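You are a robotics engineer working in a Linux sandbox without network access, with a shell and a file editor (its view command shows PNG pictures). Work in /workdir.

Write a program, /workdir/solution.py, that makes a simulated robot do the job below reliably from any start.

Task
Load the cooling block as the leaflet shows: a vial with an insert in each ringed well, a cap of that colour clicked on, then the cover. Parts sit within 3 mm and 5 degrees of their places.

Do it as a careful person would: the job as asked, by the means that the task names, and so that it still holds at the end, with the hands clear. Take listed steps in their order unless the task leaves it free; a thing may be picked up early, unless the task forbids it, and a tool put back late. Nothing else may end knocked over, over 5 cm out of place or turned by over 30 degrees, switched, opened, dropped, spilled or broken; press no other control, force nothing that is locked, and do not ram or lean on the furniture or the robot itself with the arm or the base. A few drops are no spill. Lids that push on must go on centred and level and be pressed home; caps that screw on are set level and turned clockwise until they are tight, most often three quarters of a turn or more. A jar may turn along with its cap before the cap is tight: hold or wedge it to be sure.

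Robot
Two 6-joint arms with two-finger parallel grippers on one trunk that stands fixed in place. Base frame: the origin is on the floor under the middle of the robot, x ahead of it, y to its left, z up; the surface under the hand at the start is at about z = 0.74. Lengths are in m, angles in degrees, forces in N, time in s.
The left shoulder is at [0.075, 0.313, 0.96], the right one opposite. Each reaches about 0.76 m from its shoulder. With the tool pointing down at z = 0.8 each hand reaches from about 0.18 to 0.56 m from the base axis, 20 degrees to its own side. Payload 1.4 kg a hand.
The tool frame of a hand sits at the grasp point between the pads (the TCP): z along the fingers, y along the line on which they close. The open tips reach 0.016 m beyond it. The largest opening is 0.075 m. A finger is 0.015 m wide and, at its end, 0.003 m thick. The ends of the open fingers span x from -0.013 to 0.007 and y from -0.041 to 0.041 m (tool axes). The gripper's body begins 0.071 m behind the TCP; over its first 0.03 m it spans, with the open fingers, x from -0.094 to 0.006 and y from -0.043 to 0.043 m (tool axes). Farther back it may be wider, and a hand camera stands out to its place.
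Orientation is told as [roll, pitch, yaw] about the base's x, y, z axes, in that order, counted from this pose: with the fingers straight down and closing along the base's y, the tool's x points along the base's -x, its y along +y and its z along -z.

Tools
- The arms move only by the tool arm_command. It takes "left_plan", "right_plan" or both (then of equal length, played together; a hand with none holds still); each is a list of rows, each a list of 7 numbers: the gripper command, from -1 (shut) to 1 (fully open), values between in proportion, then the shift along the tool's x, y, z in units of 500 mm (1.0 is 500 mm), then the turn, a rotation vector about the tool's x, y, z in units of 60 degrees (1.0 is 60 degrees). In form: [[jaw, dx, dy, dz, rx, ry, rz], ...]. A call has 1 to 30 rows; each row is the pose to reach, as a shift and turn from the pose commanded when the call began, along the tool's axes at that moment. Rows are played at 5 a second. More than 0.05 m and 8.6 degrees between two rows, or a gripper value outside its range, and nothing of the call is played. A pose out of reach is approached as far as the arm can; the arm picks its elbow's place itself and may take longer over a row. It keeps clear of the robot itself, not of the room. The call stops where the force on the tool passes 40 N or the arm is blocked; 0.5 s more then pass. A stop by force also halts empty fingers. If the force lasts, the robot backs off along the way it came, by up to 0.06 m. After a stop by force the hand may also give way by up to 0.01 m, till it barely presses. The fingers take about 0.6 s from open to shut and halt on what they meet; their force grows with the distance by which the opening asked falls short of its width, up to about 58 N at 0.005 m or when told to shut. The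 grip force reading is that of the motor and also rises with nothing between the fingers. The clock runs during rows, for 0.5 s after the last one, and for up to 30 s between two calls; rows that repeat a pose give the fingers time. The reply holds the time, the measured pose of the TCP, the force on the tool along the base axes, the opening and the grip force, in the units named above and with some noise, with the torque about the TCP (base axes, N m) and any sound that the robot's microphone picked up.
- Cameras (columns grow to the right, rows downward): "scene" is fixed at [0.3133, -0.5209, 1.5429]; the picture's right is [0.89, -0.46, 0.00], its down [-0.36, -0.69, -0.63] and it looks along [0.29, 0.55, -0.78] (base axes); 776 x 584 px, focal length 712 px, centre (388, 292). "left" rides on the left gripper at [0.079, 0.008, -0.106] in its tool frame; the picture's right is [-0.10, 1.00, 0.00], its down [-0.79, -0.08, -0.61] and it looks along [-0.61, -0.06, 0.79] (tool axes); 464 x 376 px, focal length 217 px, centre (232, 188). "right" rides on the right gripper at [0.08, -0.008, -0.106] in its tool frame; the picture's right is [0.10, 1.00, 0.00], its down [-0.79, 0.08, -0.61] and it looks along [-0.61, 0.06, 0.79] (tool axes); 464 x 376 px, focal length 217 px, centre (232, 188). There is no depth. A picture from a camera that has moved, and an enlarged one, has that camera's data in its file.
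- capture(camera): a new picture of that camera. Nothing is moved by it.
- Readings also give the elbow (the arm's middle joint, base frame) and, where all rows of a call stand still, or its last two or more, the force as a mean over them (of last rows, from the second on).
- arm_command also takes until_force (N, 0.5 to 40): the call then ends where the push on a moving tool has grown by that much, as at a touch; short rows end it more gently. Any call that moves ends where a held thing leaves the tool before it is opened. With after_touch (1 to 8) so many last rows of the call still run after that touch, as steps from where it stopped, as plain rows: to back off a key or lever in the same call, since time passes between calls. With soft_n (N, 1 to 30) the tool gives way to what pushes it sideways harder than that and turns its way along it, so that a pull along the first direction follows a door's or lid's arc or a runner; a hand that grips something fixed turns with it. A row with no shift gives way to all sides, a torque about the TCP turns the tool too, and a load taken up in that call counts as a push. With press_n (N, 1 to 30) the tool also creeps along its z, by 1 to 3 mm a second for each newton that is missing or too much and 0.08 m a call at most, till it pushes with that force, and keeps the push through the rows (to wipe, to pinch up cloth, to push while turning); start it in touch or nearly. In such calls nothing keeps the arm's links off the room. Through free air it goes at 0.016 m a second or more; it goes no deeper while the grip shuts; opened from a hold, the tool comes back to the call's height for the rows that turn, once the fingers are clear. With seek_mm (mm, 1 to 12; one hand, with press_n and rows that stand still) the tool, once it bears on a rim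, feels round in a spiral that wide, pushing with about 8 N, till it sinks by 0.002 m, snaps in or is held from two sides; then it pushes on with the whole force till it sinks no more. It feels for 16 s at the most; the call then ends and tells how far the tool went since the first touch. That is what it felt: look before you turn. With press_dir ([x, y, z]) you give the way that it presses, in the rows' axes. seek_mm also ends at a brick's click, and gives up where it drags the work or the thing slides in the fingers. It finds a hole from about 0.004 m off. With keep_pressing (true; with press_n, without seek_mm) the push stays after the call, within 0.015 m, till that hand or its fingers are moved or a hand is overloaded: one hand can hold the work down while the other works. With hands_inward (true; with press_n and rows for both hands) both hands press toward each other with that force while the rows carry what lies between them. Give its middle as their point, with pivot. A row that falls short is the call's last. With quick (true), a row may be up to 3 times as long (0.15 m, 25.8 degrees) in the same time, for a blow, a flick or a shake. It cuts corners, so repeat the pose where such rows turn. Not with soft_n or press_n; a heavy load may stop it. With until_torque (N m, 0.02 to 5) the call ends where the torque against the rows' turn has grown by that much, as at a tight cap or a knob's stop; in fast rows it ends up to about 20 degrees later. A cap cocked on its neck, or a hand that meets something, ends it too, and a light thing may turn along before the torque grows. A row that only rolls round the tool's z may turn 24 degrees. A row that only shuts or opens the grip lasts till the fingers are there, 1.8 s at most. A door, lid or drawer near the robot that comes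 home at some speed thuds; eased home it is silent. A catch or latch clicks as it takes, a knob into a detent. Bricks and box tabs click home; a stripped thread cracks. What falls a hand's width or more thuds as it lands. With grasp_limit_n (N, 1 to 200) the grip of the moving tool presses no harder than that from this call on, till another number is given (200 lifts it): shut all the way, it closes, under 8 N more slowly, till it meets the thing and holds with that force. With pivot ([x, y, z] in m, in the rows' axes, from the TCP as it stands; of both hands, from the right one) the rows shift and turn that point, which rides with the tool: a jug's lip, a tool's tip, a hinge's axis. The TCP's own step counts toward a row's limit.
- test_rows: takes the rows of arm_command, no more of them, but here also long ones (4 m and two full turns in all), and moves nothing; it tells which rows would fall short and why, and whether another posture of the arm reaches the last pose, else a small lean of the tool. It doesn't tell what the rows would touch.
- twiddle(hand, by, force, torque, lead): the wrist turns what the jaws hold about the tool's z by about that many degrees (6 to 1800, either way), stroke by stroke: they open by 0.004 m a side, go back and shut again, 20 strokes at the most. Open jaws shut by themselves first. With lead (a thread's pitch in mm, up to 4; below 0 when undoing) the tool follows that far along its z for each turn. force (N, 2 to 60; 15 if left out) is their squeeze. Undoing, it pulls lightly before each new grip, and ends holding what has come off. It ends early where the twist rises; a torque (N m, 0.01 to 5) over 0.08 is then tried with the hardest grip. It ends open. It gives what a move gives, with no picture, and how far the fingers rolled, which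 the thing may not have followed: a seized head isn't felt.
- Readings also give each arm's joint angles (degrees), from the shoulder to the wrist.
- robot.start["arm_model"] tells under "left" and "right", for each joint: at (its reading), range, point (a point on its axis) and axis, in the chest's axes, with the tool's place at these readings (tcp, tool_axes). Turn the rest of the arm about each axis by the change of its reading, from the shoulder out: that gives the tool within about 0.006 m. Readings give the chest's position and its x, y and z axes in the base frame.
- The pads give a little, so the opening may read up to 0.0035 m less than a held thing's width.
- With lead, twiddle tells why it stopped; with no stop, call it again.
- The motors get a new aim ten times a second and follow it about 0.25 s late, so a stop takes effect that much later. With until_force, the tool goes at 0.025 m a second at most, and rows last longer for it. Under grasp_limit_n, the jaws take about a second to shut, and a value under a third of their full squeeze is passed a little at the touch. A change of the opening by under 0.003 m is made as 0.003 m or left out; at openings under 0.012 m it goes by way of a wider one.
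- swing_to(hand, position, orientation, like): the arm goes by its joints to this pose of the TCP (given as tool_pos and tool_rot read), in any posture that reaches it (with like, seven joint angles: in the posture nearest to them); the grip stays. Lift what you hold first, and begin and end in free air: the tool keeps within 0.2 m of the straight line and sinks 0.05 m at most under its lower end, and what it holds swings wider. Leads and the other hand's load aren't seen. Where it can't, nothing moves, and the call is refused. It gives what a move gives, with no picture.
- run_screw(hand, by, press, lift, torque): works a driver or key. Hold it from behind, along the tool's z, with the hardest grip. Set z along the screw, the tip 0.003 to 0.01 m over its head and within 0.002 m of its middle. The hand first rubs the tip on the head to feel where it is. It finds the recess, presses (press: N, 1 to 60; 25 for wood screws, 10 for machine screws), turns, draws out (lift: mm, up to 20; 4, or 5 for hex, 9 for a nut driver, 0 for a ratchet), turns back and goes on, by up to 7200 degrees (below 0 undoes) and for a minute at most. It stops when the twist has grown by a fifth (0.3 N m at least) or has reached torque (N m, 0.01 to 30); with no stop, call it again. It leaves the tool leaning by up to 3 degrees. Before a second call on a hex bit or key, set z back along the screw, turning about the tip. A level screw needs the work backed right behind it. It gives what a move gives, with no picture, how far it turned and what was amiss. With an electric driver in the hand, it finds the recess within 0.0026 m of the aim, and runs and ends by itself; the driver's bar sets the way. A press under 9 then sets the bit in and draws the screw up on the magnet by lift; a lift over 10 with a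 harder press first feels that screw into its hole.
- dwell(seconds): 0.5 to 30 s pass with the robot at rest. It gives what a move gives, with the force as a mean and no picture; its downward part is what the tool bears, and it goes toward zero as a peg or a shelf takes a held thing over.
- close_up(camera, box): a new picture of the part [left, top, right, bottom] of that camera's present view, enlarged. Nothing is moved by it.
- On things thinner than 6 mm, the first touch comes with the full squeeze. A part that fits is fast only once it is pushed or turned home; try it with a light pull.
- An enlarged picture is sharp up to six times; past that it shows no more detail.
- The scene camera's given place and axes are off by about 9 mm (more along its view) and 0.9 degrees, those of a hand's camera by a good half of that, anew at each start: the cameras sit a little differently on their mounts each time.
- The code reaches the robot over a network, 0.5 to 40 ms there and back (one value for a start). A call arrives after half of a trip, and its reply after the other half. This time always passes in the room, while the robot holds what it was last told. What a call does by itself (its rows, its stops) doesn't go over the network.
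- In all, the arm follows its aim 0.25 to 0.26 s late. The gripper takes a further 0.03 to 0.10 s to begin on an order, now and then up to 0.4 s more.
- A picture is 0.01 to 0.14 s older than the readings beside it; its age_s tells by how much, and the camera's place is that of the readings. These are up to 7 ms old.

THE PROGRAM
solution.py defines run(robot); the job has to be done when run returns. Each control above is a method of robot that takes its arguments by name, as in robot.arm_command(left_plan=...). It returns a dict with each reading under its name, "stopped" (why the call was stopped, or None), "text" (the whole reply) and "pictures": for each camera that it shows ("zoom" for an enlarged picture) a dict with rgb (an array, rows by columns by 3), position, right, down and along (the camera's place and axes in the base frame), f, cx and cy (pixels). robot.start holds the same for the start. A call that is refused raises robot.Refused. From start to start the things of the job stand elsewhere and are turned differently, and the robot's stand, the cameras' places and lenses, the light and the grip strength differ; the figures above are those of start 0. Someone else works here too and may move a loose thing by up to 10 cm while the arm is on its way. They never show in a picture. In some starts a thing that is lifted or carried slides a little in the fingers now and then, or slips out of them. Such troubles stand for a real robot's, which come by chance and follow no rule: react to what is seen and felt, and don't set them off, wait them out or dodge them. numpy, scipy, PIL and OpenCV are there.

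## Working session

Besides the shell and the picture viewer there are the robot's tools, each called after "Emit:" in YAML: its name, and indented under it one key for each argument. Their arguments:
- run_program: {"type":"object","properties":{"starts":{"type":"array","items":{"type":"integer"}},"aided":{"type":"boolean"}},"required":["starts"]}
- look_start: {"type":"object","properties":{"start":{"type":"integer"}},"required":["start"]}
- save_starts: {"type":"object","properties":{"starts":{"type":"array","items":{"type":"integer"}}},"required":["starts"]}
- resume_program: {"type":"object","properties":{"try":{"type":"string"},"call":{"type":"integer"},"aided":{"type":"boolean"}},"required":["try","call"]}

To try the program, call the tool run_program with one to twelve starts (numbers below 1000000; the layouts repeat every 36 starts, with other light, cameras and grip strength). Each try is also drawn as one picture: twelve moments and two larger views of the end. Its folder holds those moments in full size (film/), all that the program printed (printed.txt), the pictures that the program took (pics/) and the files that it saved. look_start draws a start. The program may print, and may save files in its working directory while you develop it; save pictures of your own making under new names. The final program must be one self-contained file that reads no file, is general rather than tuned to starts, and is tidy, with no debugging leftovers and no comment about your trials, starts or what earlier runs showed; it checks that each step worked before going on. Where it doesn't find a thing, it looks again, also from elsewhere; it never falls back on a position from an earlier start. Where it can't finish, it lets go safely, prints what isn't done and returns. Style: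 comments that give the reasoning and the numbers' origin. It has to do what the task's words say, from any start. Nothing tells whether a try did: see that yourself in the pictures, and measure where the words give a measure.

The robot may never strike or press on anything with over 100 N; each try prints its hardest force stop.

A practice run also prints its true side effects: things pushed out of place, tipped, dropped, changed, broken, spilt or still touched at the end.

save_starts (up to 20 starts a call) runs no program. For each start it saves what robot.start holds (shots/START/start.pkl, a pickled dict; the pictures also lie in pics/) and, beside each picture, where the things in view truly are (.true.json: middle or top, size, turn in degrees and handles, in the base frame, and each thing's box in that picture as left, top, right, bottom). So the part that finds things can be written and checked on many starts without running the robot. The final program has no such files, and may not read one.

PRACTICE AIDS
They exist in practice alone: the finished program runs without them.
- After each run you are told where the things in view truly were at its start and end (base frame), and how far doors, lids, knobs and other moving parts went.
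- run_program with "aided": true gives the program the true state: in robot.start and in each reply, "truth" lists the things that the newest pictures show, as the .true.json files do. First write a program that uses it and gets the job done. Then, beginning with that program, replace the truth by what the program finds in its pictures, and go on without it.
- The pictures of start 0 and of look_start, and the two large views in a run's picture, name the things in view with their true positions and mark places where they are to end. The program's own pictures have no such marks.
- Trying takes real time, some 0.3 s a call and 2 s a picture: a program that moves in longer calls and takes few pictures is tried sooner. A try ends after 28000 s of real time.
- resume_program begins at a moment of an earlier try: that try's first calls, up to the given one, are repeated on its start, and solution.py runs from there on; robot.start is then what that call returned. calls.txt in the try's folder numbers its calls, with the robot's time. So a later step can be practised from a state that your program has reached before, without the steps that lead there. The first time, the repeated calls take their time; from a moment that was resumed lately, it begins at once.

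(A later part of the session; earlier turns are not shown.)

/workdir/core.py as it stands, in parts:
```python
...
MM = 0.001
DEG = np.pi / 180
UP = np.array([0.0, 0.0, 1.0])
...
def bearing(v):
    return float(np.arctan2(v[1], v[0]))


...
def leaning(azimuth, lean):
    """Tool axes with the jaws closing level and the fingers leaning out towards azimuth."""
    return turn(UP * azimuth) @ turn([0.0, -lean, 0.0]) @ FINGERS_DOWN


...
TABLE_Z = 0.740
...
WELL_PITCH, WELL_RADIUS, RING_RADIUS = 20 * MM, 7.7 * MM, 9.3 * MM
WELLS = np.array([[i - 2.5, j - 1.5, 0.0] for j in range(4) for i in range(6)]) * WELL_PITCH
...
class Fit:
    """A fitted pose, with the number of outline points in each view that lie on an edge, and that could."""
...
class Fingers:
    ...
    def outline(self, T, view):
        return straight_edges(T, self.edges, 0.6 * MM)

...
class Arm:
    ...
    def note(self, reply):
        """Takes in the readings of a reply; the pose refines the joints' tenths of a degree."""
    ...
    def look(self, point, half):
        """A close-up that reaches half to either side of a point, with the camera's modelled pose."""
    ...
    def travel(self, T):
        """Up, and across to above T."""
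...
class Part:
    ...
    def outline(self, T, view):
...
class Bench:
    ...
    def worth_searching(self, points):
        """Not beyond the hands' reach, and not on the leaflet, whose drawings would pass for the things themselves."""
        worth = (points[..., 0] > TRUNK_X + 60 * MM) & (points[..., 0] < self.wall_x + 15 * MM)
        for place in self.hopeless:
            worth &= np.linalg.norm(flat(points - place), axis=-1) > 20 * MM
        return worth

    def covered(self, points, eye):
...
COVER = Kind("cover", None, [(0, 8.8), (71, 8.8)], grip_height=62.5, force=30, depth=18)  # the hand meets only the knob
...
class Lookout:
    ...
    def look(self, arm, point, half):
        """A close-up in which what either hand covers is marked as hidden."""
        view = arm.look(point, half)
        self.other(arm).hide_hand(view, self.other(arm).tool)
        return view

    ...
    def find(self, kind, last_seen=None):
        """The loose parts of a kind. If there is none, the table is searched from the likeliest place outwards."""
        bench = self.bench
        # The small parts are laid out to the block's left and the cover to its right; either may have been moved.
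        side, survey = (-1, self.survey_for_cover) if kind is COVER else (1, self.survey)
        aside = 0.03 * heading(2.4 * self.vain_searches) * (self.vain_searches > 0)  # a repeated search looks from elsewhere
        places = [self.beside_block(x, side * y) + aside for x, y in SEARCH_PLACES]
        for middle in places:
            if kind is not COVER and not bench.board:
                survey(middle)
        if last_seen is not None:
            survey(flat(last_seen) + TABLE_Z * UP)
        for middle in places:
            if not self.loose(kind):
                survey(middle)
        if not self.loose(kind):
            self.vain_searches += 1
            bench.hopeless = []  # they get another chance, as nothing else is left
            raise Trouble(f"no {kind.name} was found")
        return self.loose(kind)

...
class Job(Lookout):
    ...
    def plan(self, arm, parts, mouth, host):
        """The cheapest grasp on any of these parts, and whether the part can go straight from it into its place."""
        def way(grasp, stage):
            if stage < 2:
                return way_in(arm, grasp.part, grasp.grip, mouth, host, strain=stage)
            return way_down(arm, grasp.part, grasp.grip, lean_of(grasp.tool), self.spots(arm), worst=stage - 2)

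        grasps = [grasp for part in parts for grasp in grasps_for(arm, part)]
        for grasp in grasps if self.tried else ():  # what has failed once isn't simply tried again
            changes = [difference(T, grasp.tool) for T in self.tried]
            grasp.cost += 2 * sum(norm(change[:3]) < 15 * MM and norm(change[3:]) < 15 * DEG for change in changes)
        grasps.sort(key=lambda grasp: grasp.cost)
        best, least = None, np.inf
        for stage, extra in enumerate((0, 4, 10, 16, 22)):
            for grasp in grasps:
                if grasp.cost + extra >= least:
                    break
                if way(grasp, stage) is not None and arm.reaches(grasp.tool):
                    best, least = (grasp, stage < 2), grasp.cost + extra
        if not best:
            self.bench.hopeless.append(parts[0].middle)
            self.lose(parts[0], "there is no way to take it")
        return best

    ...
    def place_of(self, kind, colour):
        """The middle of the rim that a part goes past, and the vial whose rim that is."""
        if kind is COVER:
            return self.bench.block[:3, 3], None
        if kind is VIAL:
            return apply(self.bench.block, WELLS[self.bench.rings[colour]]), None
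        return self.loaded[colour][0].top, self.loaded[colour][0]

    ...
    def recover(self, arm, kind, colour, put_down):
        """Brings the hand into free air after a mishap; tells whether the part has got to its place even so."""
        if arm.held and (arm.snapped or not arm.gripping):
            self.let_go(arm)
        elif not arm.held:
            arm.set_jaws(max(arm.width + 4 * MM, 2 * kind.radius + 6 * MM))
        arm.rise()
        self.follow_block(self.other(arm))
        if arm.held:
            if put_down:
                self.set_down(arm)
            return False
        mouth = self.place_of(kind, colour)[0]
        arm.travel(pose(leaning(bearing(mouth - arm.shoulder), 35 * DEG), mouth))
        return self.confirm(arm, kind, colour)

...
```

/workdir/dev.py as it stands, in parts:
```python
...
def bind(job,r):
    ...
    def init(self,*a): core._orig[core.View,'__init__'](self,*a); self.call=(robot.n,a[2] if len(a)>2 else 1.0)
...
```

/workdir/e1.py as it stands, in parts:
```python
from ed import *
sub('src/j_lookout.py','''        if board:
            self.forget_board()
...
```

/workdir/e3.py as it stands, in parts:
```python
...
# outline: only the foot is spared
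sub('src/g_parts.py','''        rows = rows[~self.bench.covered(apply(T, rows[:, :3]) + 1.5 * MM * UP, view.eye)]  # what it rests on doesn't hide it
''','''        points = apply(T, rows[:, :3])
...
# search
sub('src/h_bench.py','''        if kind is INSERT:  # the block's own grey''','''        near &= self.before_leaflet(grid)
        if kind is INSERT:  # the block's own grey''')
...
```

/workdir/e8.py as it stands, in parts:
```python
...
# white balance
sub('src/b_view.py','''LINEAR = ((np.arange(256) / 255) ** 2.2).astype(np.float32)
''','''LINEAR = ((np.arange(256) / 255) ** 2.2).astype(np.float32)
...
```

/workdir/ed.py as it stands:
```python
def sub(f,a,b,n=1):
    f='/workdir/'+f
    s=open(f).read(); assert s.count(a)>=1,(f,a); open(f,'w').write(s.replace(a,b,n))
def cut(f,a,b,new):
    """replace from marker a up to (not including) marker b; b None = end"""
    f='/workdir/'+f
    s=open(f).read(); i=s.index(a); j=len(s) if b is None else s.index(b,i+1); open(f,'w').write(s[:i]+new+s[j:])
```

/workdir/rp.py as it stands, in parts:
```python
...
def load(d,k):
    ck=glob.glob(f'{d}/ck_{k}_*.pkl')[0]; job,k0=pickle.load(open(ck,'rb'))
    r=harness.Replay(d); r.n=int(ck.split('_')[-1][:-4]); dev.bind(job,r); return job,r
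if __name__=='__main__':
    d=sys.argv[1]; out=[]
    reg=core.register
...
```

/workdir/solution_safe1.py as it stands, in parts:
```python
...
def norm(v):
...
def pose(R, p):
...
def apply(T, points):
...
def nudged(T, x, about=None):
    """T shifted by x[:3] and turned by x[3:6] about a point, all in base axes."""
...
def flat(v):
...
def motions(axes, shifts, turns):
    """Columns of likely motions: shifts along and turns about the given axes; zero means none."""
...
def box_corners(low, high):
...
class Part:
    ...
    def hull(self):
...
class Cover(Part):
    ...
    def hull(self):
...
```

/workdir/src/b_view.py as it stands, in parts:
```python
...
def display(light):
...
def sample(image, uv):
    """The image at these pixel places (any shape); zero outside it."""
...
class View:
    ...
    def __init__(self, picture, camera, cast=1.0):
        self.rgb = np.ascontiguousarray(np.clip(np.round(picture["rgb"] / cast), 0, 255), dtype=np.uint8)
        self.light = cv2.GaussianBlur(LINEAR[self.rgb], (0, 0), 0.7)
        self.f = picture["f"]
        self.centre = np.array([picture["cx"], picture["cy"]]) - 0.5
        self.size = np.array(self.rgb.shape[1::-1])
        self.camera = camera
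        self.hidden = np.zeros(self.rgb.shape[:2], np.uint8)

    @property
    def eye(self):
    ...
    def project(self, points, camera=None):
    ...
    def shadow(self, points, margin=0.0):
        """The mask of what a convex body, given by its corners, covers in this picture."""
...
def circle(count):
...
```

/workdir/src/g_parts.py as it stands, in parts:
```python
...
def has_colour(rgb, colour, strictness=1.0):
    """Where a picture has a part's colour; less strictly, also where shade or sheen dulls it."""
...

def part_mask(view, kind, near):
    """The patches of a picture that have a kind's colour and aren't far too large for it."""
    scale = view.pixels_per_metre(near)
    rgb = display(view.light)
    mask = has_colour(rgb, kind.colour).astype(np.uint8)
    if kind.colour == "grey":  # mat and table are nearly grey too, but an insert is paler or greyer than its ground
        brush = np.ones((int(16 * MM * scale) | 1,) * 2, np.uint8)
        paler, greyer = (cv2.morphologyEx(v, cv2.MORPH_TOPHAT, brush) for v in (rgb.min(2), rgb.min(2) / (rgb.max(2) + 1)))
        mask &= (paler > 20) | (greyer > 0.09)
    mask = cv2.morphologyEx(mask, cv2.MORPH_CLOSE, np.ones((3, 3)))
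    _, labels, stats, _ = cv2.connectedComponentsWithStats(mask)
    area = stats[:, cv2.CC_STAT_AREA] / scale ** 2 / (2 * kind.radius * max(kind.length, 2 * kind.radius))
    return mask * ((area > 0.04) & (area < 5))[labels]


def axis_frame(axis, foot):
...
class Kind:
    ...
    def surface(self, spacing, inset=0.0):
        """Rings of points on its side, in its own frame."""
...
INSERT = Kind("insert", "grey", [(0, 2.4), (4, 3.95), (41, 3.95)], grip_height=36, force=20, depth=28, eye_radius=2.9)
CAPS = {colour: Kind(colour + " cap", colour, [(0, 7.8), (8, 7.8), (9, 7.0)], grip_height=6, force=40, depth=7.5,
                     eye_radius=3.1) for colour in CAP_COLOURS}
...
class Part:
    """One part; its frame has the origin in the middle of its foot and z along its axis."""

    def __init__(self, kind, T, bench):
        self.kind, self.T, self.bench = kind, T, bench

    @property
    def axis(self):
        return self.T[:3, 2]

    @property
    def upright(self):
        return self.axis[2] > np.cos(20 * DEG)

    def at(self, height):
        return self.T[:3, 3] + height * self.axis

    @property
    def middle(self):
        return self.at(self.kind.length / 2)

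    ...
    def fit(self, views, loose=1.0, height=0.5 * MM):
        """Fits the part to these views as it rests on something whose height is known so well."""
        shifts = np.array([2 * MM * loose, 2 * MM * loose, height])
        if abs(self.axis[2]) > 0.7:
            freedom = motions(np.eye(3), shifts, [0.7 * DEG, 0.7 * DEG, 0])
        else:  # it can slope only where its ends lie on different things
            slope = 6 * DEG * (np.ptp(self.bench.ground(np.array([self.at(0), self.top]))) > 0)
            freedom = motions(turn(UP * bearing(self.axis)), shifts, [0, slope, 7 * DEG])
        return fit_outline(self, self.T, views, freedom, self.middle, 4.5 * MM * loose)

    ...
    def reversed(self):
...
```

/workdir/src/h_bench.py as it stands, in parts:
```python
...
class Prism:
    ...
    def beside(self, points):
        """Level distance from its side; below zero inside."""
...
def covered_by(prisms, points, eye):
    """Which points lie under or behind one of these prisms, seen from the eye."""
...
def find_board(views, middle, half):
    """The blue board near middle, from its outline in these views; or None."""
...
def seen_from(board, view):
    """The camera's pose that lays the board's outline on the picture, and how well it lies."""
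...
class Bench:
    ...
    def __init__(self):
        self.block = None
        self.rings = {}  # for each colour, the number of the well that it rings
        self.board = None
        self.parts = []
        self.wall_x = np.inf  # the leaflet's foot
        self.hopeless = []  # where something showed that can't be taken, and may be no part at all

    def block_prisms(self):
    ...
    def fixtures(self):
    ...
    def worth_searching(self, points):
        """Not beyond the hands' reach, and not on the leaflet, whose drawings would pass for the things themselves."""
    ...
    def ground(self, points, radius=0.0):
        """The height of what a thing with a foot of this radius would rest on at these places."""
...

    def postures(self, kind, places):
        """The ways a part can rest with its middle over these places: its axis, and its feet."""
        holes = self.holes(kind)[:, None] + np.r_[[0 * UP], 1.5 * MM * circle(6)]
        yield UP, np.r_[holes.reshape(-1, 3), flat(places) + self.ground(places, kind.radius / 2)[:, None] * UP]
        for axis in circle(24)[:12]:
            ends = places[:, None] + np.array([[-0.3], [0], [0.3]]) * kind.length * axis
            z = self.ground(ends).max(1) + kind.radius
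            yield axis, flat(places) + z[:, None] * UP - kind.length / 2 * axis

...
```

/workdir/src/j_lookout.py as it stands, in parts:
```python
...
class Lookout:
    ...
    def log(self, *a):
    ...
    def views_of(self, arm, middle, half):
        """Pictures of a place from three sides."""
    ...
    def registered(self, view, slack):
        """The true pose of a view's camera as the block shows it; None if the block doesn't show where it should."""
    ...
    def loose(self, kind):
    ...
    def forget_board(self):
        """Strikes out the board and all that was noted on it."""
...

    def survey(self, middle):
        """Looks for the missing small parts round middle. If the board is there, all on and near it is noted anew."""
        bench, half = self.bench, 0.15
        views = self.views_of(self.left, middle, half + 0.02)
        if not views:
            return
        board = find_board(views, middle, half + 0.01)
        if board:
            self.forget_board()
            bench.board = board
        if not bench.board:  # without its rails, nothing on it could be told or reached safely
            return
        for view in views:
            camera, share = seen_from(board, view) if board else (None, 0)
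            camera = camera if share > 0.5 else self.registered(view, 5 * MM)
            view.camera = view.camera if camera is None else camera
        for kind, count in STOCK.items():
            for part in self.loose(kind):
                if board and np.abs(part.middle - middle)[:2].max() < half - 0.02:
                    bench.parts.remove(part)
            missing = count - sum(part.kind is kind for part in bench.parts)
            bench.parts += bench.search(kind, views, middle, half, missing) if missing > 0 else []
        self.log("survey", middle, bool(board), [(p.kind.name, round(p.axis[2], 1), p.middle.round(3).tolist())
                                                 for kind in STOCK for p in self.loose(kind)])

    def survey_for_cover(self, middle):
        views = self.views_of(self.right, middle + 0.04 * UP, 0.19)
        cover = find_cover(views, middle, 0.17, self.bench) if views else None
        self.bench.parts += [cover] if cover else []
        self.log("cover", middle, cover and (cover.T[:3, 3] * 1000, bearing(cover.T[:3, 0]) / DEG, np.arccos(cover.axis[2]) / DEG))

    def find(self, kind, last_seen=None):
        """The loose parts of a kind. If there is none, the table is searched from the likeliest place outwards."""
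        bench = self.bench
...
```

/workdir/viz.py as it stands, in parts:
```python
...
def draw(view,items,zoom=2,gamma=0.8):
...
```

```bash
cd /workdir; for s in 223 232 234 236; do grep -B7 -A4 TROUBLE runs/032_start$s/log.txt | grep -v "held\|vial \[" | cut -c1-150; echo; done; grep -B5 -A12 TROUBLE runs/032_start238/log.txt | cut -c1-260; grep -h "step 0" -A1 runs/032_start238/log.txt | cut -c1-600
```

```text
[311] error [-0.36  0.55 -0.7 ] turn [-0.17 -0.   -0.  ] [ 1.8 -2.1 -0.8]
[315] error [-0.15 -0.92 -5.99] turn [-0.22  0.47 -0.  ] [ 0.7 -0.7  1. ]
[315] in after 5
[316] push 6 False [-3.5  2.1  4.9]
[317] push 12 False [ 1.8 -1.  11.9]
[318] push 16 False [-1.5  0.7 14.8]
[319] TROUBLE the green cap the left arm was stopped: stopped in row 4 (left hand): the arm was blocked; the commanded pose is now the measured one
[329] placed [0.97 0.95] [104 104] [ 0.34 -0.38  0.18  4.87  4.77  0.  ]
[329] #### step 8 the red cap 318
[329] == pick red cap az -24.6 lean 28.0 0.0256 [ 1.  0. 13.] gap 4.7 cost 0
[333] board 0.751 [197] [ 2.39 -0.67 -2.11  2.34 -9.74 14.34]

[287] error [-0.55  1.81  1.16] turn [ 0.43 -0.21 -0.  ] [ 2.6 -1.  -0.1]
[290] error [ 0.41 -0.19 -4.98] turn [ 0.46 -0.24 -0.  ] [-0.4  0.2  0.9]
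[290] in after 5
[291] push 6 False [ 0.4 -0.3  3.7]
[292] push 12 False [ 1.7  0.  10.9]
[293] TROUBLE the yellow cap the left arm was stopped: stopped in row 4 (left hand): the arm was blocked; the commanded pose is now the measured one
[303] placed [0.94 0.94] [104 104] [0.16 0.17 0.19 4.57 2.98 0.  ]
[303] #### step 7 the green cap 271
[303] == pick green cap az -22.1 lean 32.0 0.0256 [ 1.  0. 13.] gap 3.7 cost 1.1
[306] board 0.707 [294] [ 0.69 -1.3  -1.17  6.64  0.7  11.7 ]

[259] error [-0.18 -0.26  1.86] turn [-0.35  0.76  0.  ] [-1.   1.1 -0.5]
[262] error [ 0.75  1.15 -5.83] turn [-0.08  0.45  0.  ] [-3.   2.5  0.3]
[262] in after 2
[263] push 6 False [-1.3  0.8  5. ]
[264] push 12 False [ 1.6 -1.9 12.1]
[265] TROUBLE the yellow cap the left arm was stopped: stopped in row 4 (left hand): the arm was blocked; the commanded pose is now the measured one
[275] placed [0.95 0.94] [105 105] [-0.31 -0.36  0.23  0.99  3.86  0.  ]
[275] #### step 7 the green cap 246
[275] == pick green cap az -19.1 lean 32.0 0.0256 [ 3.5  0.  13. ] gap 6.9 cost 1.3
[278] board 0.705 [315] [-0.89 -1.19 -0.14  5.34  2.88 -0.9 ]
--
[305] error [1.09 1.15 0.01] turn [ 0.13 -0.05 -0.  ] [ 2.  -1.3 -0.5]
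[309] error [ 0.37  0.57 -6.15] turn [ 0.54 -0.62 -0.  ] [ 0.2 -1.   0.2]
[309] in after 5
[310] push 6 False [-1.7  1.1  6. ]
[311] push 12 False [-1.8  0.5 10.4]
[312] TROUBLE the green cap the left arm was stopped: stopped in row 4 (left hand): the arm was blocked; the commanded pose is now the measured one
[322] placed [0.96 0.95] [105 105] [-0.17  0.39  0.16  4.83  1.41  0.  ]
[322] #### step 8 the red cap 293
[322] == pick red cap az -27.9 lean 24.0 0.0256 [ 1.  0. 13.] gap 4.3 cost 0.496
[325] board 0.829 [146] [-0.47 -1.21  1.04  3.07 -2.45 -2.49]

[311] error [-0.06  0.33  6.14] turn [-0.63 -0.01 -0.  ] [-0.4  0.4  1.3]
[314] error [ 1.51  0.22 -6.26] turn [-0.12 -0.04 -0.  ] [ 2.6 -1.7  2.4]
[314] in after 2
[315] push 6 False [-7.7  5.3  6. ]
[316] push 12 False [ 0.9 -0.7 13. ]
[317] TROUBLE the yellow cap the left arm was stopped: stopped in row 4 (left hand): the arm was blocked; the commanded pose is now the measured one
[328] placed [0.94 0.91] [105 104] [-0.23 -0.18  0.22  6.12 -0.13  0.  ]
[328] #### step 7 the green cap 310
[328] == pick green cap az -20.0 lean 32.0 0.0256 [ 1.  0. 13.] gap 4.3 cost 0.554
[331] board 0.671 [277] [  0.56  -1.23  -1.    -3.13   3.99 -12.52]
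--
[344] error [1.12 0.19 3.  ] turn [-0.34 -0.39  0.  ] [-0.3 -0.5  0.1]
[347] error [ 0.13  1.47 -5.28] turn [-0.14 -0.18  0.  ] [-0.2 -0.4  0.1]
[347] in after 2
[348] push 6 False [ 0.8 -1.9  5.2]
[349] push 12 False [ 0.8 -1.1 10.8]
[350] TROUBLE the green cap the left arm was stopped: stopped in row 4 (left hand): the arm was blocked; the commanded pose is now the measured one
[360] placed [0.94 0.94] [105 104] [ 0.37 -0.31  0.19  7.42 -0.39  0.  ]
[360] #### step 8 the red cap 352
[360] == pick red cap az -25.0 lean 28.0 0.0256 [ 1.  0. 13.] gap 4.8 cost 0
[364] board 0.822 [191] [ 0.03 -1.54 -0.59  4.6  -7.03 -1.33]

[285] board 0.768 [311] [ 0.39 -0.86 -0.15  4.23 -1.05  5.97]
[285] look green cap True 0.962 [104] [ 0.84 -0.37 -0.01 -2.36  2.19 -0.  ]
[285] reversed -29
[287] board 0.772 [232] [ 0.02 -0.38 -1.41 -2.27  0.23 -2.89]
[287] look green cap True 0 [105] [0. 0. 0. 0. 0. 0.]
[287] TROUBLE the green cap it isn't where it was
[294] placed [0. 0.] [105 104] [0. 0. 0. 0. 0. 0.]
[303] survey [0.45 0.21 0.74] True [('red cap', 1, [0.443, 0.16, 0.752]), ('green cap', 1, [0.459, 0.251, 0.752])]
[303] == pick green cap az -7.0 lean 28.0 0.0256 [ 3.5  0.  13. ] gap 4.8 cost 1.0
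[306] board 0.698 [248] [ 2.1  -0.03 -2.04  7.19  0.36  6.28]
[306] look green cap True 0.99 [105] [-0.62 -0.41  0.74  1.23  0.44  0.  ]
[306] reversed -32
[308] board 0.783 [161] [ 0.97  0.17 -1.5  -1.49  0.45 -0.72]
[308] look green cap True 0.99 [105] [-0.9  -0.12  1.36 -1.99 -8.39  0.  ]
[311] at grasp [ 0.11  0.51  0.17 -1.83  1.42  2.44]
[312] grip 14.8
[314] way in: az -34.7 lean 28.3
[318] held [0.84 0.7 ] [73 37] [-0.46 -0.   -1.08  4.73  2.56 -2.55]
[57] #### step 0 the vial in the yellow well 37
[66] survey [0.5  0.19 0.74] True [('vial', 1, [0.526, 0.15, 0.771]), ('vial', 1, [0.532, 0.195, 0.77]), ('vial', 1, [0.538, 0.24, 0.77]), ('insert', 1, [0.482, 0.156, 0.769]), ('insert', 1, [0.494, 0.245, 0.769]), ('insert', 1, [0.488, 0.201, 0.769]), ('red cap', 1, [0.443, 0.161, 0.752]), ('yellow cap', 1, [0.446, 0.236, 0.752]), ('green cap', 1, [0.449, 0.206, 0.752])]
```

```bash
cd /workdir && git status 2>/dev/null | head -2; cp -r src src_ctx6 && grep -h "truly\|insert" runs/029_start194/printed.txt | head -3 | cut -c1-300; ls runs/029_start194 | head -30; ls runs/029_start197; grep -n "FAKE\|TROUBLE\|####" runs/029_start197/log.txt | tail -14 | cut -c1-160
```

```text
the insert in the green well: FAKE: the held thing left the tool
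the insert in the red well: no insert was found
the insert in the red well: there is no way to take it
calls.pkl
calls.txt
ck_0_57.pkl
ck_1_103.pkl
ck_2_166.pkl
ck_3_238.pkl
ck_4_264.pkl
ck_5_330.pkl
film
film.png
fits
fits.pkl
log.txt
pics
printed.txt
solution.py
calls.pkl
calls.txt
ck_0_57.pkl
ck_1_111.pkl
ck_2_157.pkl
ck_3_183.pkl
ck_4_213.pkl
ck_5_241.pkl
ck_6_266.pkl
ck_7_299.pkl
ck_8_346.pkl
ck_9_375.pkl
film
film.png
fits
fits.pkl
log.txt
pics
printed.txt
solution.py
190:[299] FAKE ('part', 0.012, -0.006, 0)
195:[303] TROUBLE the green cap it isn't where it was
221:[346] #### step 8 the red cap 300
247:[375] #### step 9 the cover 330
248:[375] FAKE ('drop', 0.97)
255:[396] TROUBLE the cover FAKE: the held thing left the tool
267:[495] TROUBLE the cover no cover was found
279:[594] TROUBLE the cover no cover was found
291:[693] TROUBLE the cover no cover was found
303:[792] TROUBLE the cover no cover was found
315:[891] TROUBLE the cover no cover was found
327:[990] TROUBLE the cover no cover was found
339:[1089] TROUBLE the cover no cover was found
342:    dump(job,r,k); job.log('#### step',k,step[0],round(time.time()-t0)); job.complete(*step)
```

```bash
cd /workdir && python - <<'E'
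from ed import *
f='src/h_bench.py'
cut(f,'    def postures(self, kind, places):',None,'''    def metal(self, view, camera):
        """Where a view shows the block's pale metal. Only with the camera's true pose can the wells be left out."""
        view = copy.copy(view)
        view.camera, margin = (view.camera, 6 * MM) if camera is None else (camera, 1.5 * MM)
        mask = 0
        for prism in self.block_prisms():
            mask = mask | view.shadow(apply(prism.frame, box_corners([*-prism.half, TABLE_Z], [*prism.half, prism.top])), margin)
        for well in () if camera is None else apply(self.block, WELLS):
            mask &= 1 - view.shadow(well + (WELL_RADIUS - margin) * circle(12))
        return mask


class Search:
    """A search for the loose parts of one kind, by how a part's body would cover that colour in all views."""

    def __init__(self, bench, kind, views, middle):
        self.bench, self.kind, self.views = bench, kind, views
        self.body = kind.surface(8 * MM, 0.8 * MM)
        self.halo = np.c_[2 * self.body[:, :2], kind.length / 2 + 1.5 * (self.body[:, 2] - kind.length / 2)]
        self.masks = []  # for each view, where the colour shows and where it could
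        for view in views:
            valid = 1 - (view.hidden | view.metal * (kind is INSERT))  # an insert is as pale as the block
            self.masks.append(np.dstack([part_mask(view, kind, middle, valid), valid]).astype(np.float32))
        for well in bench.rings.values() if kind in CAPS.values() else ():  # a ring would pass for a cap
            self.strike_out(apply(bench.block, WELLS[well] + 12 * MM * circle(12)))
        for part in bench.parts:
            if part.kind is kind:
                self.strike_out(apply(part.T, kind.surface(8 * MM, -1.5 * MM)))

    def strike_out(self, corners):
        for mask, view in zip(self.masks, self.views):
            mask[..., 0] *= 1 - view.shadow(corners)

    def cover(self, points, blinds):
        """The shares of each set of points that are seen, and seen in colour."""
        seen = hits = 0
        for mask, view in zip(self.masks, self.views):
            hit, valid = np.moveaxis(sample(mask, view.project(points)), -1, 0)
            valid = valid * ~covered_by(blinds, points, view.eye)
            seen, hits = seen + valid.mean(1), hits + (hit * valid).mean(1)
        return seen / len(self.views), hits / len(self.views)

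    def score(self, poses):
        """Near 1 for a pose whose body is all in colour, with none round it."""
        (seen, hits), (around, spill) = (self.cover(shape @ poses[:, :3, :3].swapaxes(1, 2) + poses[:, None, :3, 3],
                                                    self.bench.fixtures()[1:]) for shape in (self.body, self.halo))
        return hits / (seen + 0.05) - 0.7 * spill / (around + 0.05)

    def places(self, middle, half):
        """The places on a fine grid over which the views show the colour."""
        g = np.arange(-half, half, 2 * MM)
        grid = flat(middle) + np.stack(np.meshgrid(g, g, [0.0]), -1)[:, :, 0]
        near = np.zeros(grid.shape[:2], bool)
        for height in {self.kind.radius, self.kind.length / 4, self.kind.length / 2}:
            points = grid + (self.bench.ground(grid)[..., None] + height) * UP
            near |= sum(sample(cv2.dilate(mask, np.ones((5, 5))), view.project(points))[..., 0] > 0.5
                        for mask, view in zip(self.masks, self.views)) >= min(len(self.views), 2)
        return grid[near & self.bench.worth_searching(grid)][:6000]

    def postures(self, places, propped):
        """The ways a part can rest with its middle over these places: its axis, and its feet."""
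        bench, kind = self.bench, self.kind
        holes = bench.holes(kind)
        if propped:  # on an edge, or in a well that is too wide for it
            places = places[np.min([prism.beside(places) for prism in bench.fixtures()], axis=0) < kind.length / 2]
            for rise in (25 * DEG, 60 * DEG):
                for level in circle(12):
                    axis = np.cos(rise) * level + np.sin(rise) * UP
                    feet = places - kind.length / 2 * flat(axis)
                    yield axis, np.r_[feet + (bench.ground(feet)[:, None] + kind.radius * np.cos(rise)) * UP, holes - 5 * MM * level]
            return
        holes = holes[:, None] + np.r_[[0 * UP], 1.5 * MM * circle(6)]
        yield UP, np.r_[holes.reshape(-1, 3), places + bench.ground(places, kind.radius / 2)[:, None] * UP]
        for axis in circle(24)[:12]:
            ends = places[:, None] + np.array([[-0.3], [0], [0.3]]) * kind.length * axis
            z = bench.ground(ends).max(1) + kind.radius
            yield axis, places + z[:, None] * UP - kind.length / 2 * axis

    def guesses(self, places, propped):
        """The poses among these postures that cover much of the colour."""
        poses = []
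        for axis, feet in self.postures(places, propped):
            R = axis_frame(axis, 0 * UP)[:3, :3]
            if len(feet):
                seen, hits = self.cover(feet[:, None] + self.body[::3] @ R.T, self.bench.fixtures()[1:] if axis[2] else [])
                share = hits / (seen + 0.03)
                poses += [pose(R, feet[k]) for k in np.argsort(-share)[:250] if share[k] > 0.35]
        return np.array(poses).reshape(-1, 4, 4)

    def climb(self, T):
        """The best pose near T for a part that may lie at any slant, by random trials of shrinking spread."""
        random, middle = np.random.default_rng(0), self.kind.length / 2 * UP
        for spread in (1, 1, 0.6, 0.4, 0.25):
            x = np.r_[np.zeros((1, 6)), spread * random.normal(size=(400, 6))] * np.repeat([3 * MM, 12 * DEG], 3)
            poses = np.array([nudged(T, change, apply(T, middle)) for change in x])
            T = poses[self.score(poses).argmax()]
        return T

    def judge(self, part):
        """The part fitted to its outline, with that fit's evidence and share.

        Each view is fitted on its own for these, since the cameras' places may disagree by millimetres.
        """
        if part.slanted:
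            part = Part(self.kind, part.fit(self.views, 1, 2 * MM).T, self.bench)
        fits = [part.fit([view], 1.5) for view in self.views]
        whole = Fit(part.T, [fit.agree.sum() for fit in fits], [fit.visible.sum() for fit in fits])
        # a slant has more freedom to fit by chance, and is rare
        return part, whole.evidence - 0.15 * whole.visible.sum() * part.slanted, whole.agree.sum() / max(whole.visible.sum(), 40)

    def find(self, middle, half, count, propped):
        """Up to count parts near middle; if propped, also such as have fallen against something."""
        kind, places, found = self.kind, self.places(middle, half), []
        guesses = np.concatenate([self.guesses(places, slant) for slant in {False, propped}])
        for _ in range(count + 3):
            if not len(guesses) or len(found) == count:
                break
            score = self.score(guesses)
            if score.max() < 0.38:
                break
            # The outline decides between standing, lying and leaning there, and which end is which.
            middles, rise = guesses[:, :3, 3] + kind.length / 2 * guesses[:, :3, 2], guesses[:, 2, 2]
            rivals = (np.linalg.norm(middles - middles[score.argmax()], axis=1) < 12 * MM) & (score > score.max() - 0.35)
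            poses = [guesses[group][score[group].argmax()] for group in (rivals & (rise > 0.99), rivals & (rise < 0.01)) if group.any()]
            parts = [Part(kind, T, self.bench) for T in poses]
            if propped:
                climbed = Part(kind, self.climb(guesses[score.argmax()]), self.bench)
                parts += [climbed] if climbed.slanted or not parts else []
            parts += [part.reversed() for part in parts if propped or not part.upright or kind is not INSERT]
            part, _, share = max(map(self.judge, parts), key=lambda judged: judged[1])
            part.T = part.fit(self.views).T
            if share > 0.6:
                found.append(part)
            self.strike_out(apply(part.T, kind.surface(8 * MM, -1.0 * MM)))
            guesses = guesses[~rivals & (score > 0.2)]
        return found
''')
f='src/g_parts.py'
sub(f,'''def part_mask(view, kind, near):
    """The patches of a picture that have a kind's colour and aren't far too large for it."""''','''def part_mask(view, kind, near, valid):
    """The patches in a picture's valid area that have a kind's colour and aren't far too large for it."""''')
sub(f,"    mask = has_colour(rgb, kind.colour).astype(np.uint8)\n","    mask = has_colour(rgb, kind.colour) * valid\n")
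sub(f,'''    def at(self, height):
''','''    @property
    def slanted(self):
        """Whether it neither stands nor lies flat, and so must be propped on something."""
        return np.sin(10 * DEG) < abs(self.axis[2]) < np.cos(8 * DEG)

    def at(self, height):
''')
sub(f,'''        if abs(self.axis[2]) > 0.7:
            freedom = motions(np.eye(3), shifts, [0.7 * DEG, 0.7 * DEG, 0])
''','''        if self.slanted:
            freedom = motions(np.eye(3), shifts, [(2 if len(views) == 1 else 6) * DEG] * 3)
        elif abs(self.axis[2]) > 0.7:
            freedom = motions(np.eye(3), shifts, [0.7 * DEG, 0.7 * DEG, 0])
''')
sub('src/b_view.py','''        self.hidden = np.zeros(self.rgb.shape[:2], np.uint8)
''','''        self.hidden = np.zeros(self.rgb.shape[:2], np.uint8)  # where something nearer is in the way
        self.metal = self.hidden  # where the block's pale faces show
''')
f='src/j_lookout.py'
cut(f,'    def survey(self, middle):','    def survey_for_cover','''    def survey(self, middle):
        """Looks for the missing small parts round middle. If the board is there, all on and near it is noted anew."""
        bench, half = self.bench, 0.15
        views = self.views_of(self.left, middle, half + 0.02)
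        if not views:
            return
        by_block = [self.registered(view, 5 * MM) for view in views]
        for view, camera in zip(views, by_block):
            view.metal = bench.metal(view, camera)
        board = find_board(views, middle, half + 0.01)
        if board:
            self.forget_board()
            bench.board = board
        if not bench.board:  # without its rails, nothing on it could be told or reached safely
            return
        board_nearer = board and norm(board.T[:3, 3] - middle) < norm(bench.block[:3, 3] - middle)
        for view, camera in zip(views, by_block):
            if board and (board_nearer or camera is None):
                by_board, share = seen_from(board, view)
                camera = by_board if share > 0.5 else camera
            view.camera = view.camera if camera is None else camera
        for kind, count in STOCK.items():
            for part in self.loose(kind):
                if board and np.abs(part.middle - middle)[:2].max() < half - 0.02:
                    bench.parts.remove(part)
            for propped in (True,) if kind in bench.fallen else (False, True):
                missing = count - sum(part.kind is kind for part in bench.parts)
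                if missing > 0:
                    bench.parts += Search(bench, kind, views, middle).find(middle, half, missing, propped)
        self.log("survey", middle, bool(board), [(p.kind.name, round(p.axis[2], 2), p.middle.round(3).tolist())
                                                 for kind in STOCK for p in self.loose(kind)])

''')
sub('src/h_bench.py','''        self.hopeless = []''','''        self.fallen = set()  # the kinds of which a part has gone missing
        self.hopeless = []''')
E
./build.sh; grep -n "last_seen" src/*.py
```

```text
src/j_lookout.py:282:    def find(self, kind, last_seen=None):
src/j_lookout.py:292:        if last_seen is not None:
src/j_lookout.py:293:            survey(flat(last_seen) + TABLE_Z * UP)
src/k_job.py:20:        self.last_seen = None  # where a part went missing or was put down
src/k_job.py:31:        self.last_seen = part.middle
src/k_job.py:94:        self.last_seen = apply(arm.tool @ arm.grip, part.kind.length / 2 * UP)
src/k_job.py:144:            parts, self.last_seen = self.find(kind, self.last_seen), None
src/k_job.py:301:            self.last_seen = None
```

```bash
cd /workdir && python - <<'E'
from ed import *
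f='src/j_lookout.py'
sub(f,'''            for propped in (True,) if kind in bench.fallen else (False, True):
                missing = count - sum(part.kind is kind for part in bench.parts)
                if missing > 0:
                    bench.parts += Search(bench, kind, views, middle).find(middle, half, missing, propped)
''','''            missing = count - sum(part.kind is kind for part in bench.parts)
            if missing > 0:
                bench.parts += Search(bench, kind, views, middle).find(middle, half, missing, propped=kind in bench.astray)
''')
sub('src/h_bench.py','''        self.fallen = set()  # the kinds of which a part has gone missing
        self.hopeless = []  # where something showed that can't be taken, and may be no part at all
''','''        self.astray = set()  # the kinds of which a part has been lost, and so may lie anyhow
        self.failures = []  # where something showed but couldn't be taken; after two, it may be no part at all
''')
sub('src/h_bench.py','''        for place in self.hopeless:
            worth &= np.linalg.norm(flat(points - place), axis=-1) > 20 * MM
        return worth
''','''        return worth & (sum(np.linalg.norm(flat(points - place), axis=-1) < 20 * MM for place in self.failures) < 2)
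''')
sub(f,'''            bench.hopeless = []  # they''','''            bench.failures = []  # those places''')
sub(f,"those places get another chance","those places get another chance") if 0 else None
f='src/k_job.py'
sub(f,'''            self.bench.hopeless.append(parts[0].middle)
''','')
sub(f,'''        self.last_seen = part.middle
        if part in''','''        self.last_seen = part.middle
        self.bench.failures.append(part.middle)
        if part in''')
sub(f,'''        mouth = self.place_of(kind, colour)[0]
        arm.travel(pose(leaning(bearing(mouth - arm.shoulder), 35 * DEG), mouth))
''','''        self.bench.astray.add(kind)
        mouth = self.place_of(kind, colour)[0]
        arm.travel(pose(leaning(bearing(mouth - arm.shoulder), 35 * DEG), mouth))
''')
sub('rp.py','''dev.bind(job,r); return''','''dev.bind(job,r)
    for o,k,v in ((job,'vain_searches',0),(job.bench,'astray',set()),(job.bench,'failures',[])): o.__dict__.setdefault(k,v)
    return''')
E
grep -n "failures" src/*.py; ./build.sh
cat > t43.py <<'E'
"""re-run a survey offline from logged pictures: RUN CK first_call last_call KIND x y"""
import sys,time,numpy as np,core,rp,cv2,viz
from core import *
np.set_printoptions(precision=3,suppress=True,linewidth=200)
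def views_from(job,r,a,b,arm):
    vs=[]
    for n in range(a,b):
        name,kw,rep=r.log[n]
        if isinstance(rep,tuple): continue
        if name!='close_up':
            for x in (job.left,job.right):
                try: x.note(rep)
                except Trouble: pass
        elif kw['camera']==arm.side:
            r.n=n; arm.bias=np.eye(4); vs.append(job.look(arm,np.array([.5,0,.75]),.17))
    return vs
def show(vs,parts,masks=None):
    ims=[viz.draw(v,[(p.outline(p.T,v)[0],(255,0,255)) for p in parts],1) for v in vs]
    if masks: ims=[np.vstack([im,(np.dstack([m[...,0],m[...,0],np.maximum(m[...,0],.4*(1-m[...,1]))])*255).astype(np.uint8)]) for im,m in zip(ims,masks)]
    return np.hstack(ims)
if __name__=='__main__':
    d,ck,a,b,kind,x,y=sys.argv[1:8]; job,r=rp.load(d,int(ck)); kind={k.name:k for k in STOCK}[kind]
    vs=views_from(job,r,int(a),int(b),job.left)[-3:]; job.views_of=lambda *a:vs; job.bench.astray.add(kind)
    job.bench.parts.remove(min(job.loose(kind),key=lambda p:p.middle[1]))
    S=[]; init,judge=Search.__init__,Search.judge
    def i2(s,*a): init(s,*a); S.append((s.kind,[m.copy() for m in s.masks]))
    def j2(s,p):
        o=judge(s,p); print('  ',s.kind.name,p.middle,p.axis,'->',o[0].middle,o[0].axis,round(o[1]),round(o[2],2),s.score(np.array([o[0].T]))); return o
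    Search.__init__,Search.judge=i2,j2
    t=time.time(); job.survey(np.array([float(x),float(y),TABLE_Z])); print(time.time()-t,[(p.middle,p.axis) for p in job.loose(kind)])
    cv2.imwrite('v/m.png',show(vs,job.loose(kind),[m for k,m in S if k is kind][0])[...,::-1])
E
python t43.py runs/029_start194 4 280 302 insert .46 -.06
```

```text
src/h_bench.py:108:        self.failures = []  # where something showed but couldn't be taken; after two, it may be no part at all
src/h_bench.py:134:        return worth & (sum(np.linalg.norm(flat(points - place), axis=-1) < 20 * MM for place in self.failures) < 2)
src/j_lookout.py:298:            bench.failures = []  # those places get another chance, as nothing else is left
src/k_job.py:32:        self.bench.failures.append(part.middle)
   insert [ 0.461 -0.069  0.768] [0. 0. 1.] -> [ 0.461 -0.069  0.768] [0. 0. 1.] 62 0.6 [0.344]
   insert [ 0.46  -0.072  0.77 ] [0.707 0.707 0.   ] -> [ 0.46  -0.072  0.77 ] [0.707 0.707 0.   ] -55 0.43 [0.61]
   insert [ 0.461 -0.069  0.769] [ 0. -0. -1.] -> [ 0.461 -0.069  0.769] [ 0. -0. -1.] 50 0.61 [0.307]
   insert [ 0.46  -0.072  0.77 ] [-0.707 -0.707 -0.   ] -> [ 0.46  -0.072  0.77 ] [-0.707 -0.707 -0.   ] -62 0.42 [0.633]
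1.4557323455810547 [(array([0.5  , 0.2  , 0.768]), array([ 0.001, -0.011,  1.   ])), (array([ 0.463, -0.071,  0.767]), array([-0.004,  0.006,  1.   ]))]
```

View /workdir/v/m.png

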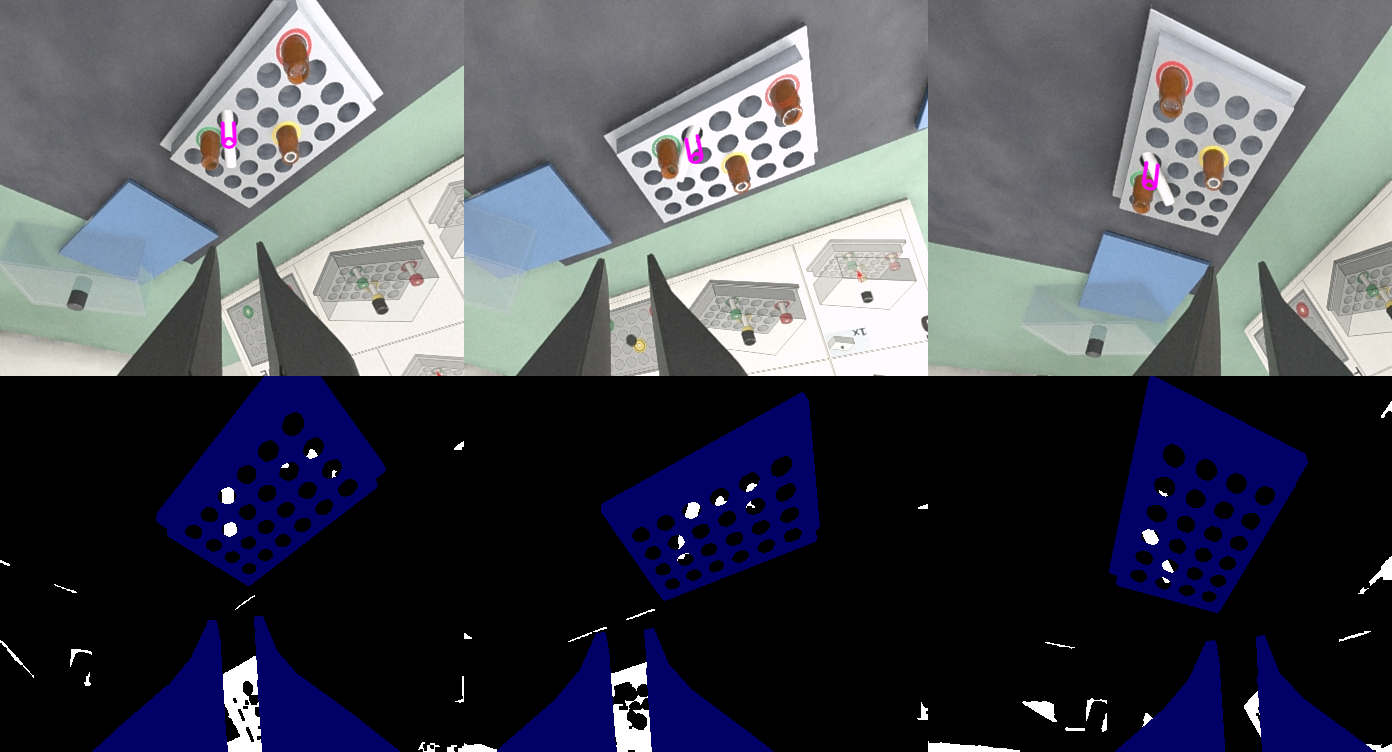

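```bash
cd /workdir && python - <<'E'
from ed import *
f='src/h_bench.py'
cut(f,'    def metal(self, view, camera):','class Search:','''    def pale_on_block(self, view):
        """Where the block shows; and there, where something paler than it does, and how well that could.

        Its top and its wells can be told apart only if the camera's place has been found from them.
        """
        view = copy.copy(view)
        view.camera, margin = (view.camera, 6 * MM) if view.by_block is None else (view.by_block, 1.5 * MM)
        bodies = [apply(p.frame, box_corners([*-p.half, TABLE_Z], [*p.half, p.top])) for p in self.block_prisms()]
        block = view.shadow(bodies[0], margin) | view.shadow(bodies[1], margin)
        if view.by_block is None:
            return block, 0, 0
        wells, rims = (sum(view.shadow(well + (WELL_RADIUS + more) * circle(16)) for well in apply(self.block, WELLS)) > 0
                       for more in (-margin, margin / 2))
        top = view.shadow(apply(self.block, box_corners([-62 * MM, -41 * MM, 0], [62 * MM, 41 * MM, 0]))) > rims
        grey, shade = display(view.light).min(2), 0
        for _ in range(2):  # the top's own shade changes with the glare on it
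            plain = (top & (grey > 0.85 * shade) & (view.hidden == 0)).astype(np.float32)
            shade = cv2.blur(grey * plain, (61, 61)) / (cv2.blur(plain, (61, 61)) + 1e-6)
        paler = (wells & (grey > 0.8 * shade)) | (top & (grey > 1.08 * shade))
        return block, paler, np.maximum(wells | paler, 0.4 * (top & (shade < 225)))


''')
sub(f,'''            valid = 1 - (view.hidden | view.metal * (kind is INSERT))  # an insert is as pale as the block
            self.masks.append(np.dstack([part_mask(view, kind, middle, valid), valid]).astype(np.float32))
''','''            block, paler, telling = bench.pale_on_block(view) if kind is INSERT else (0, 0, 0)  # both are grey
            colour, valid = part_mask(view, kind, middle, 1 - (view.hidden | block)) | paler, (1 - block + telling) * (1 - view.hidden)
            for part in bench.parts:
                if part.kind not in (kind, COVER):
                    valid = valid * (colour | 1 - view.shadow(apply(part.T, part.hull())))
            self.masks.append(np.dstack([colour, valid]).astype(np.float32))
''')
sub(f,'''            poses = [guesses[group][score[group].argmax()] for group in (rivals & (rise > 0.99), rivals & (rise < 0.01)) if group.any()]
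            parts = [Part(kind, T, self.bench) for T in poses]
            if propped:
                climbed = Part(kind, self.climb(guesses[score.argmax()]), self.bench)
                parts += [climbed] if climbed.slanted or not parts else []
''','''            groups = [rivals & group for group in (rise > 0.99, rise < 0.01, (rise > 0.01) & (rise < 0.99))]
            parts = [Part(kind, guesses[group][score[group].argmax()], self.bench) for group in groups if group.any()]
            if propped:
                climbed = [Part(kind, self.climb(part.T), self.bench) for part in parts if not part.upright]
                parts += [part for part in climbed if part.slanted]
''')
sub('src/b_view.py','''        self.metal = self.hidden  # where the block's pale faces show
''','''        self.by_block = None  # the camera's pose as the block shows it, if that has been found
''')
f='src/j_lookout.py'
sub(f,'''        by_block = [self.registered(view, 5 * MM) for view in views]
        for view, camera in zip(views, by_block):
            view.metal = bench.metal(view, camera)
''','')
sub(f,'''        for view, camera in zip(views, by_block):
            if board and''','''        for view in views:
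            view.by_block = camera = self.registered(view, 5 * MM)
            if board and''')
E
./build.sh; python t43.py runs/029_start194 4 280 302 insert .46 -.06; cp v/m.png v/m1.png;  python t43.py runs/029_start198 3 174 194 insert .54 .03; python -c "
import cv2,numpy as np
cv2.imwrite('v/m.png',np.vstack([cv2.imread('v/m1.png'),cv2.imread('v/m.png')]))"
```

```text
   insert [ 0.472 -0.08   0.77 ] [-0.707  0.707  0.   ] -> [ 0.472 -0.08   0.77 ] [-0.707  0.707  0.   ] 284 0.83 [0.583]
   insert [ 0.472 -0.074  0.778] [ 0.785 -0.453  0.423] -> [ 0.473 -0.08   0.774] [ 0.65  -0.659  0.378] 154 0.8 [0.581]
   insert [ 0.471 -0.074  0.78 ] [ 0.648 -0.426  0.631] -> [ 0.473 -0.081  0.774] [ 0.645 -0.655  0.394] 154 0.8 [0.583]
   insert [ 0.472 -0.08   0.77 ] [ 0.707 -0.707 -0.   ] -> [ 0.472 -0.08   0.77 ] [ 0.707 -0.707 -0.   ] 296 0.88 [0.607]
   insert [ 0.472 -0.074  0.778] [-0.785  0.453 -0.423] -> [ 0.469 -0.077  0.771] [-0.639  0.622 -0.453] 196 0.92 [0.585]
   insert [ 0.471 -0.074  0.78 ] [-0.648  0.426 -0.631] -> [ 0.473 -0.08   0.774] [-0.636  0.616 -0.464] 166 0.84 [0.572]
2.423823595046997 [(array([0.5  , 0.2  , 0.768]), array([ 0.001, -0.011,  1.   ])), (array([ 0.47 , -0.078,  0.772]), array([ 0.698, -0.716, -0.   ]))]
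   insert [0.538 0.03  0.76 ] [0. 0. 1.] -> [0.538 0.03  0.76 ] [0. 0. 1.] 338 0.89 [0.561]
   insert [0.544 0.026 0.752] [-0.707  0.707  0.   ] -> [0.544 0.026 0.752] [-0.707  0.707  0.   ] 51 0.56 [0.268]
   insert [0.548 0.024 0.76 ] [ 0.433 -0.25   0.866] -> [0.544 0.025 0.763] [ 0.496 -0.344  0.797] 6 0.58 [0.492]
   insert [0.542 0.026 0.77 ] [ 0.332 -0.289  0.898] -> [0.541 0.026 0.771] [ 0.31  -0.254  0.916] 64 0.65 [0.639]
   insert [0.538 0.03  0.761] [ 0. -0. -1.] -> [0.538 0.03  0.761] [ 0. -0. -1.] 312 0.9 [0.52]
   insert [0.544 0.026 0.752] [ 0.707 -0.707 -0.   ] -> [0.544 0.026 0.752] [ 0.707 -0.707 -0.   ] 110 0.66 [0.268]
   insert [0.548 0.024 0.76 ] [-0.433  0.25  -0.866] -> [0.546 0.023 0.766] [-0.493  0.351 -0.796] 17 0.6 [0.479]
   insert [0.542 0.026 0.77 ] [-0.332  0.289 -0.898] -> [0.539 0.027 0.772] [-0.146  0.115 -0.983] 118 0.73 [0.52]
2.018493890762329 [(array([0.526, 0.19 , 0.769]), array([-0.   , -0.009,  1.   ])), (array([0.526, 0.145, 0.769]), array([ 0.002, -0.011,  1.   ])), (array([0.537, 0.029, 0.761]), array([ 0.005, -0.012,  1.   ]))]
```

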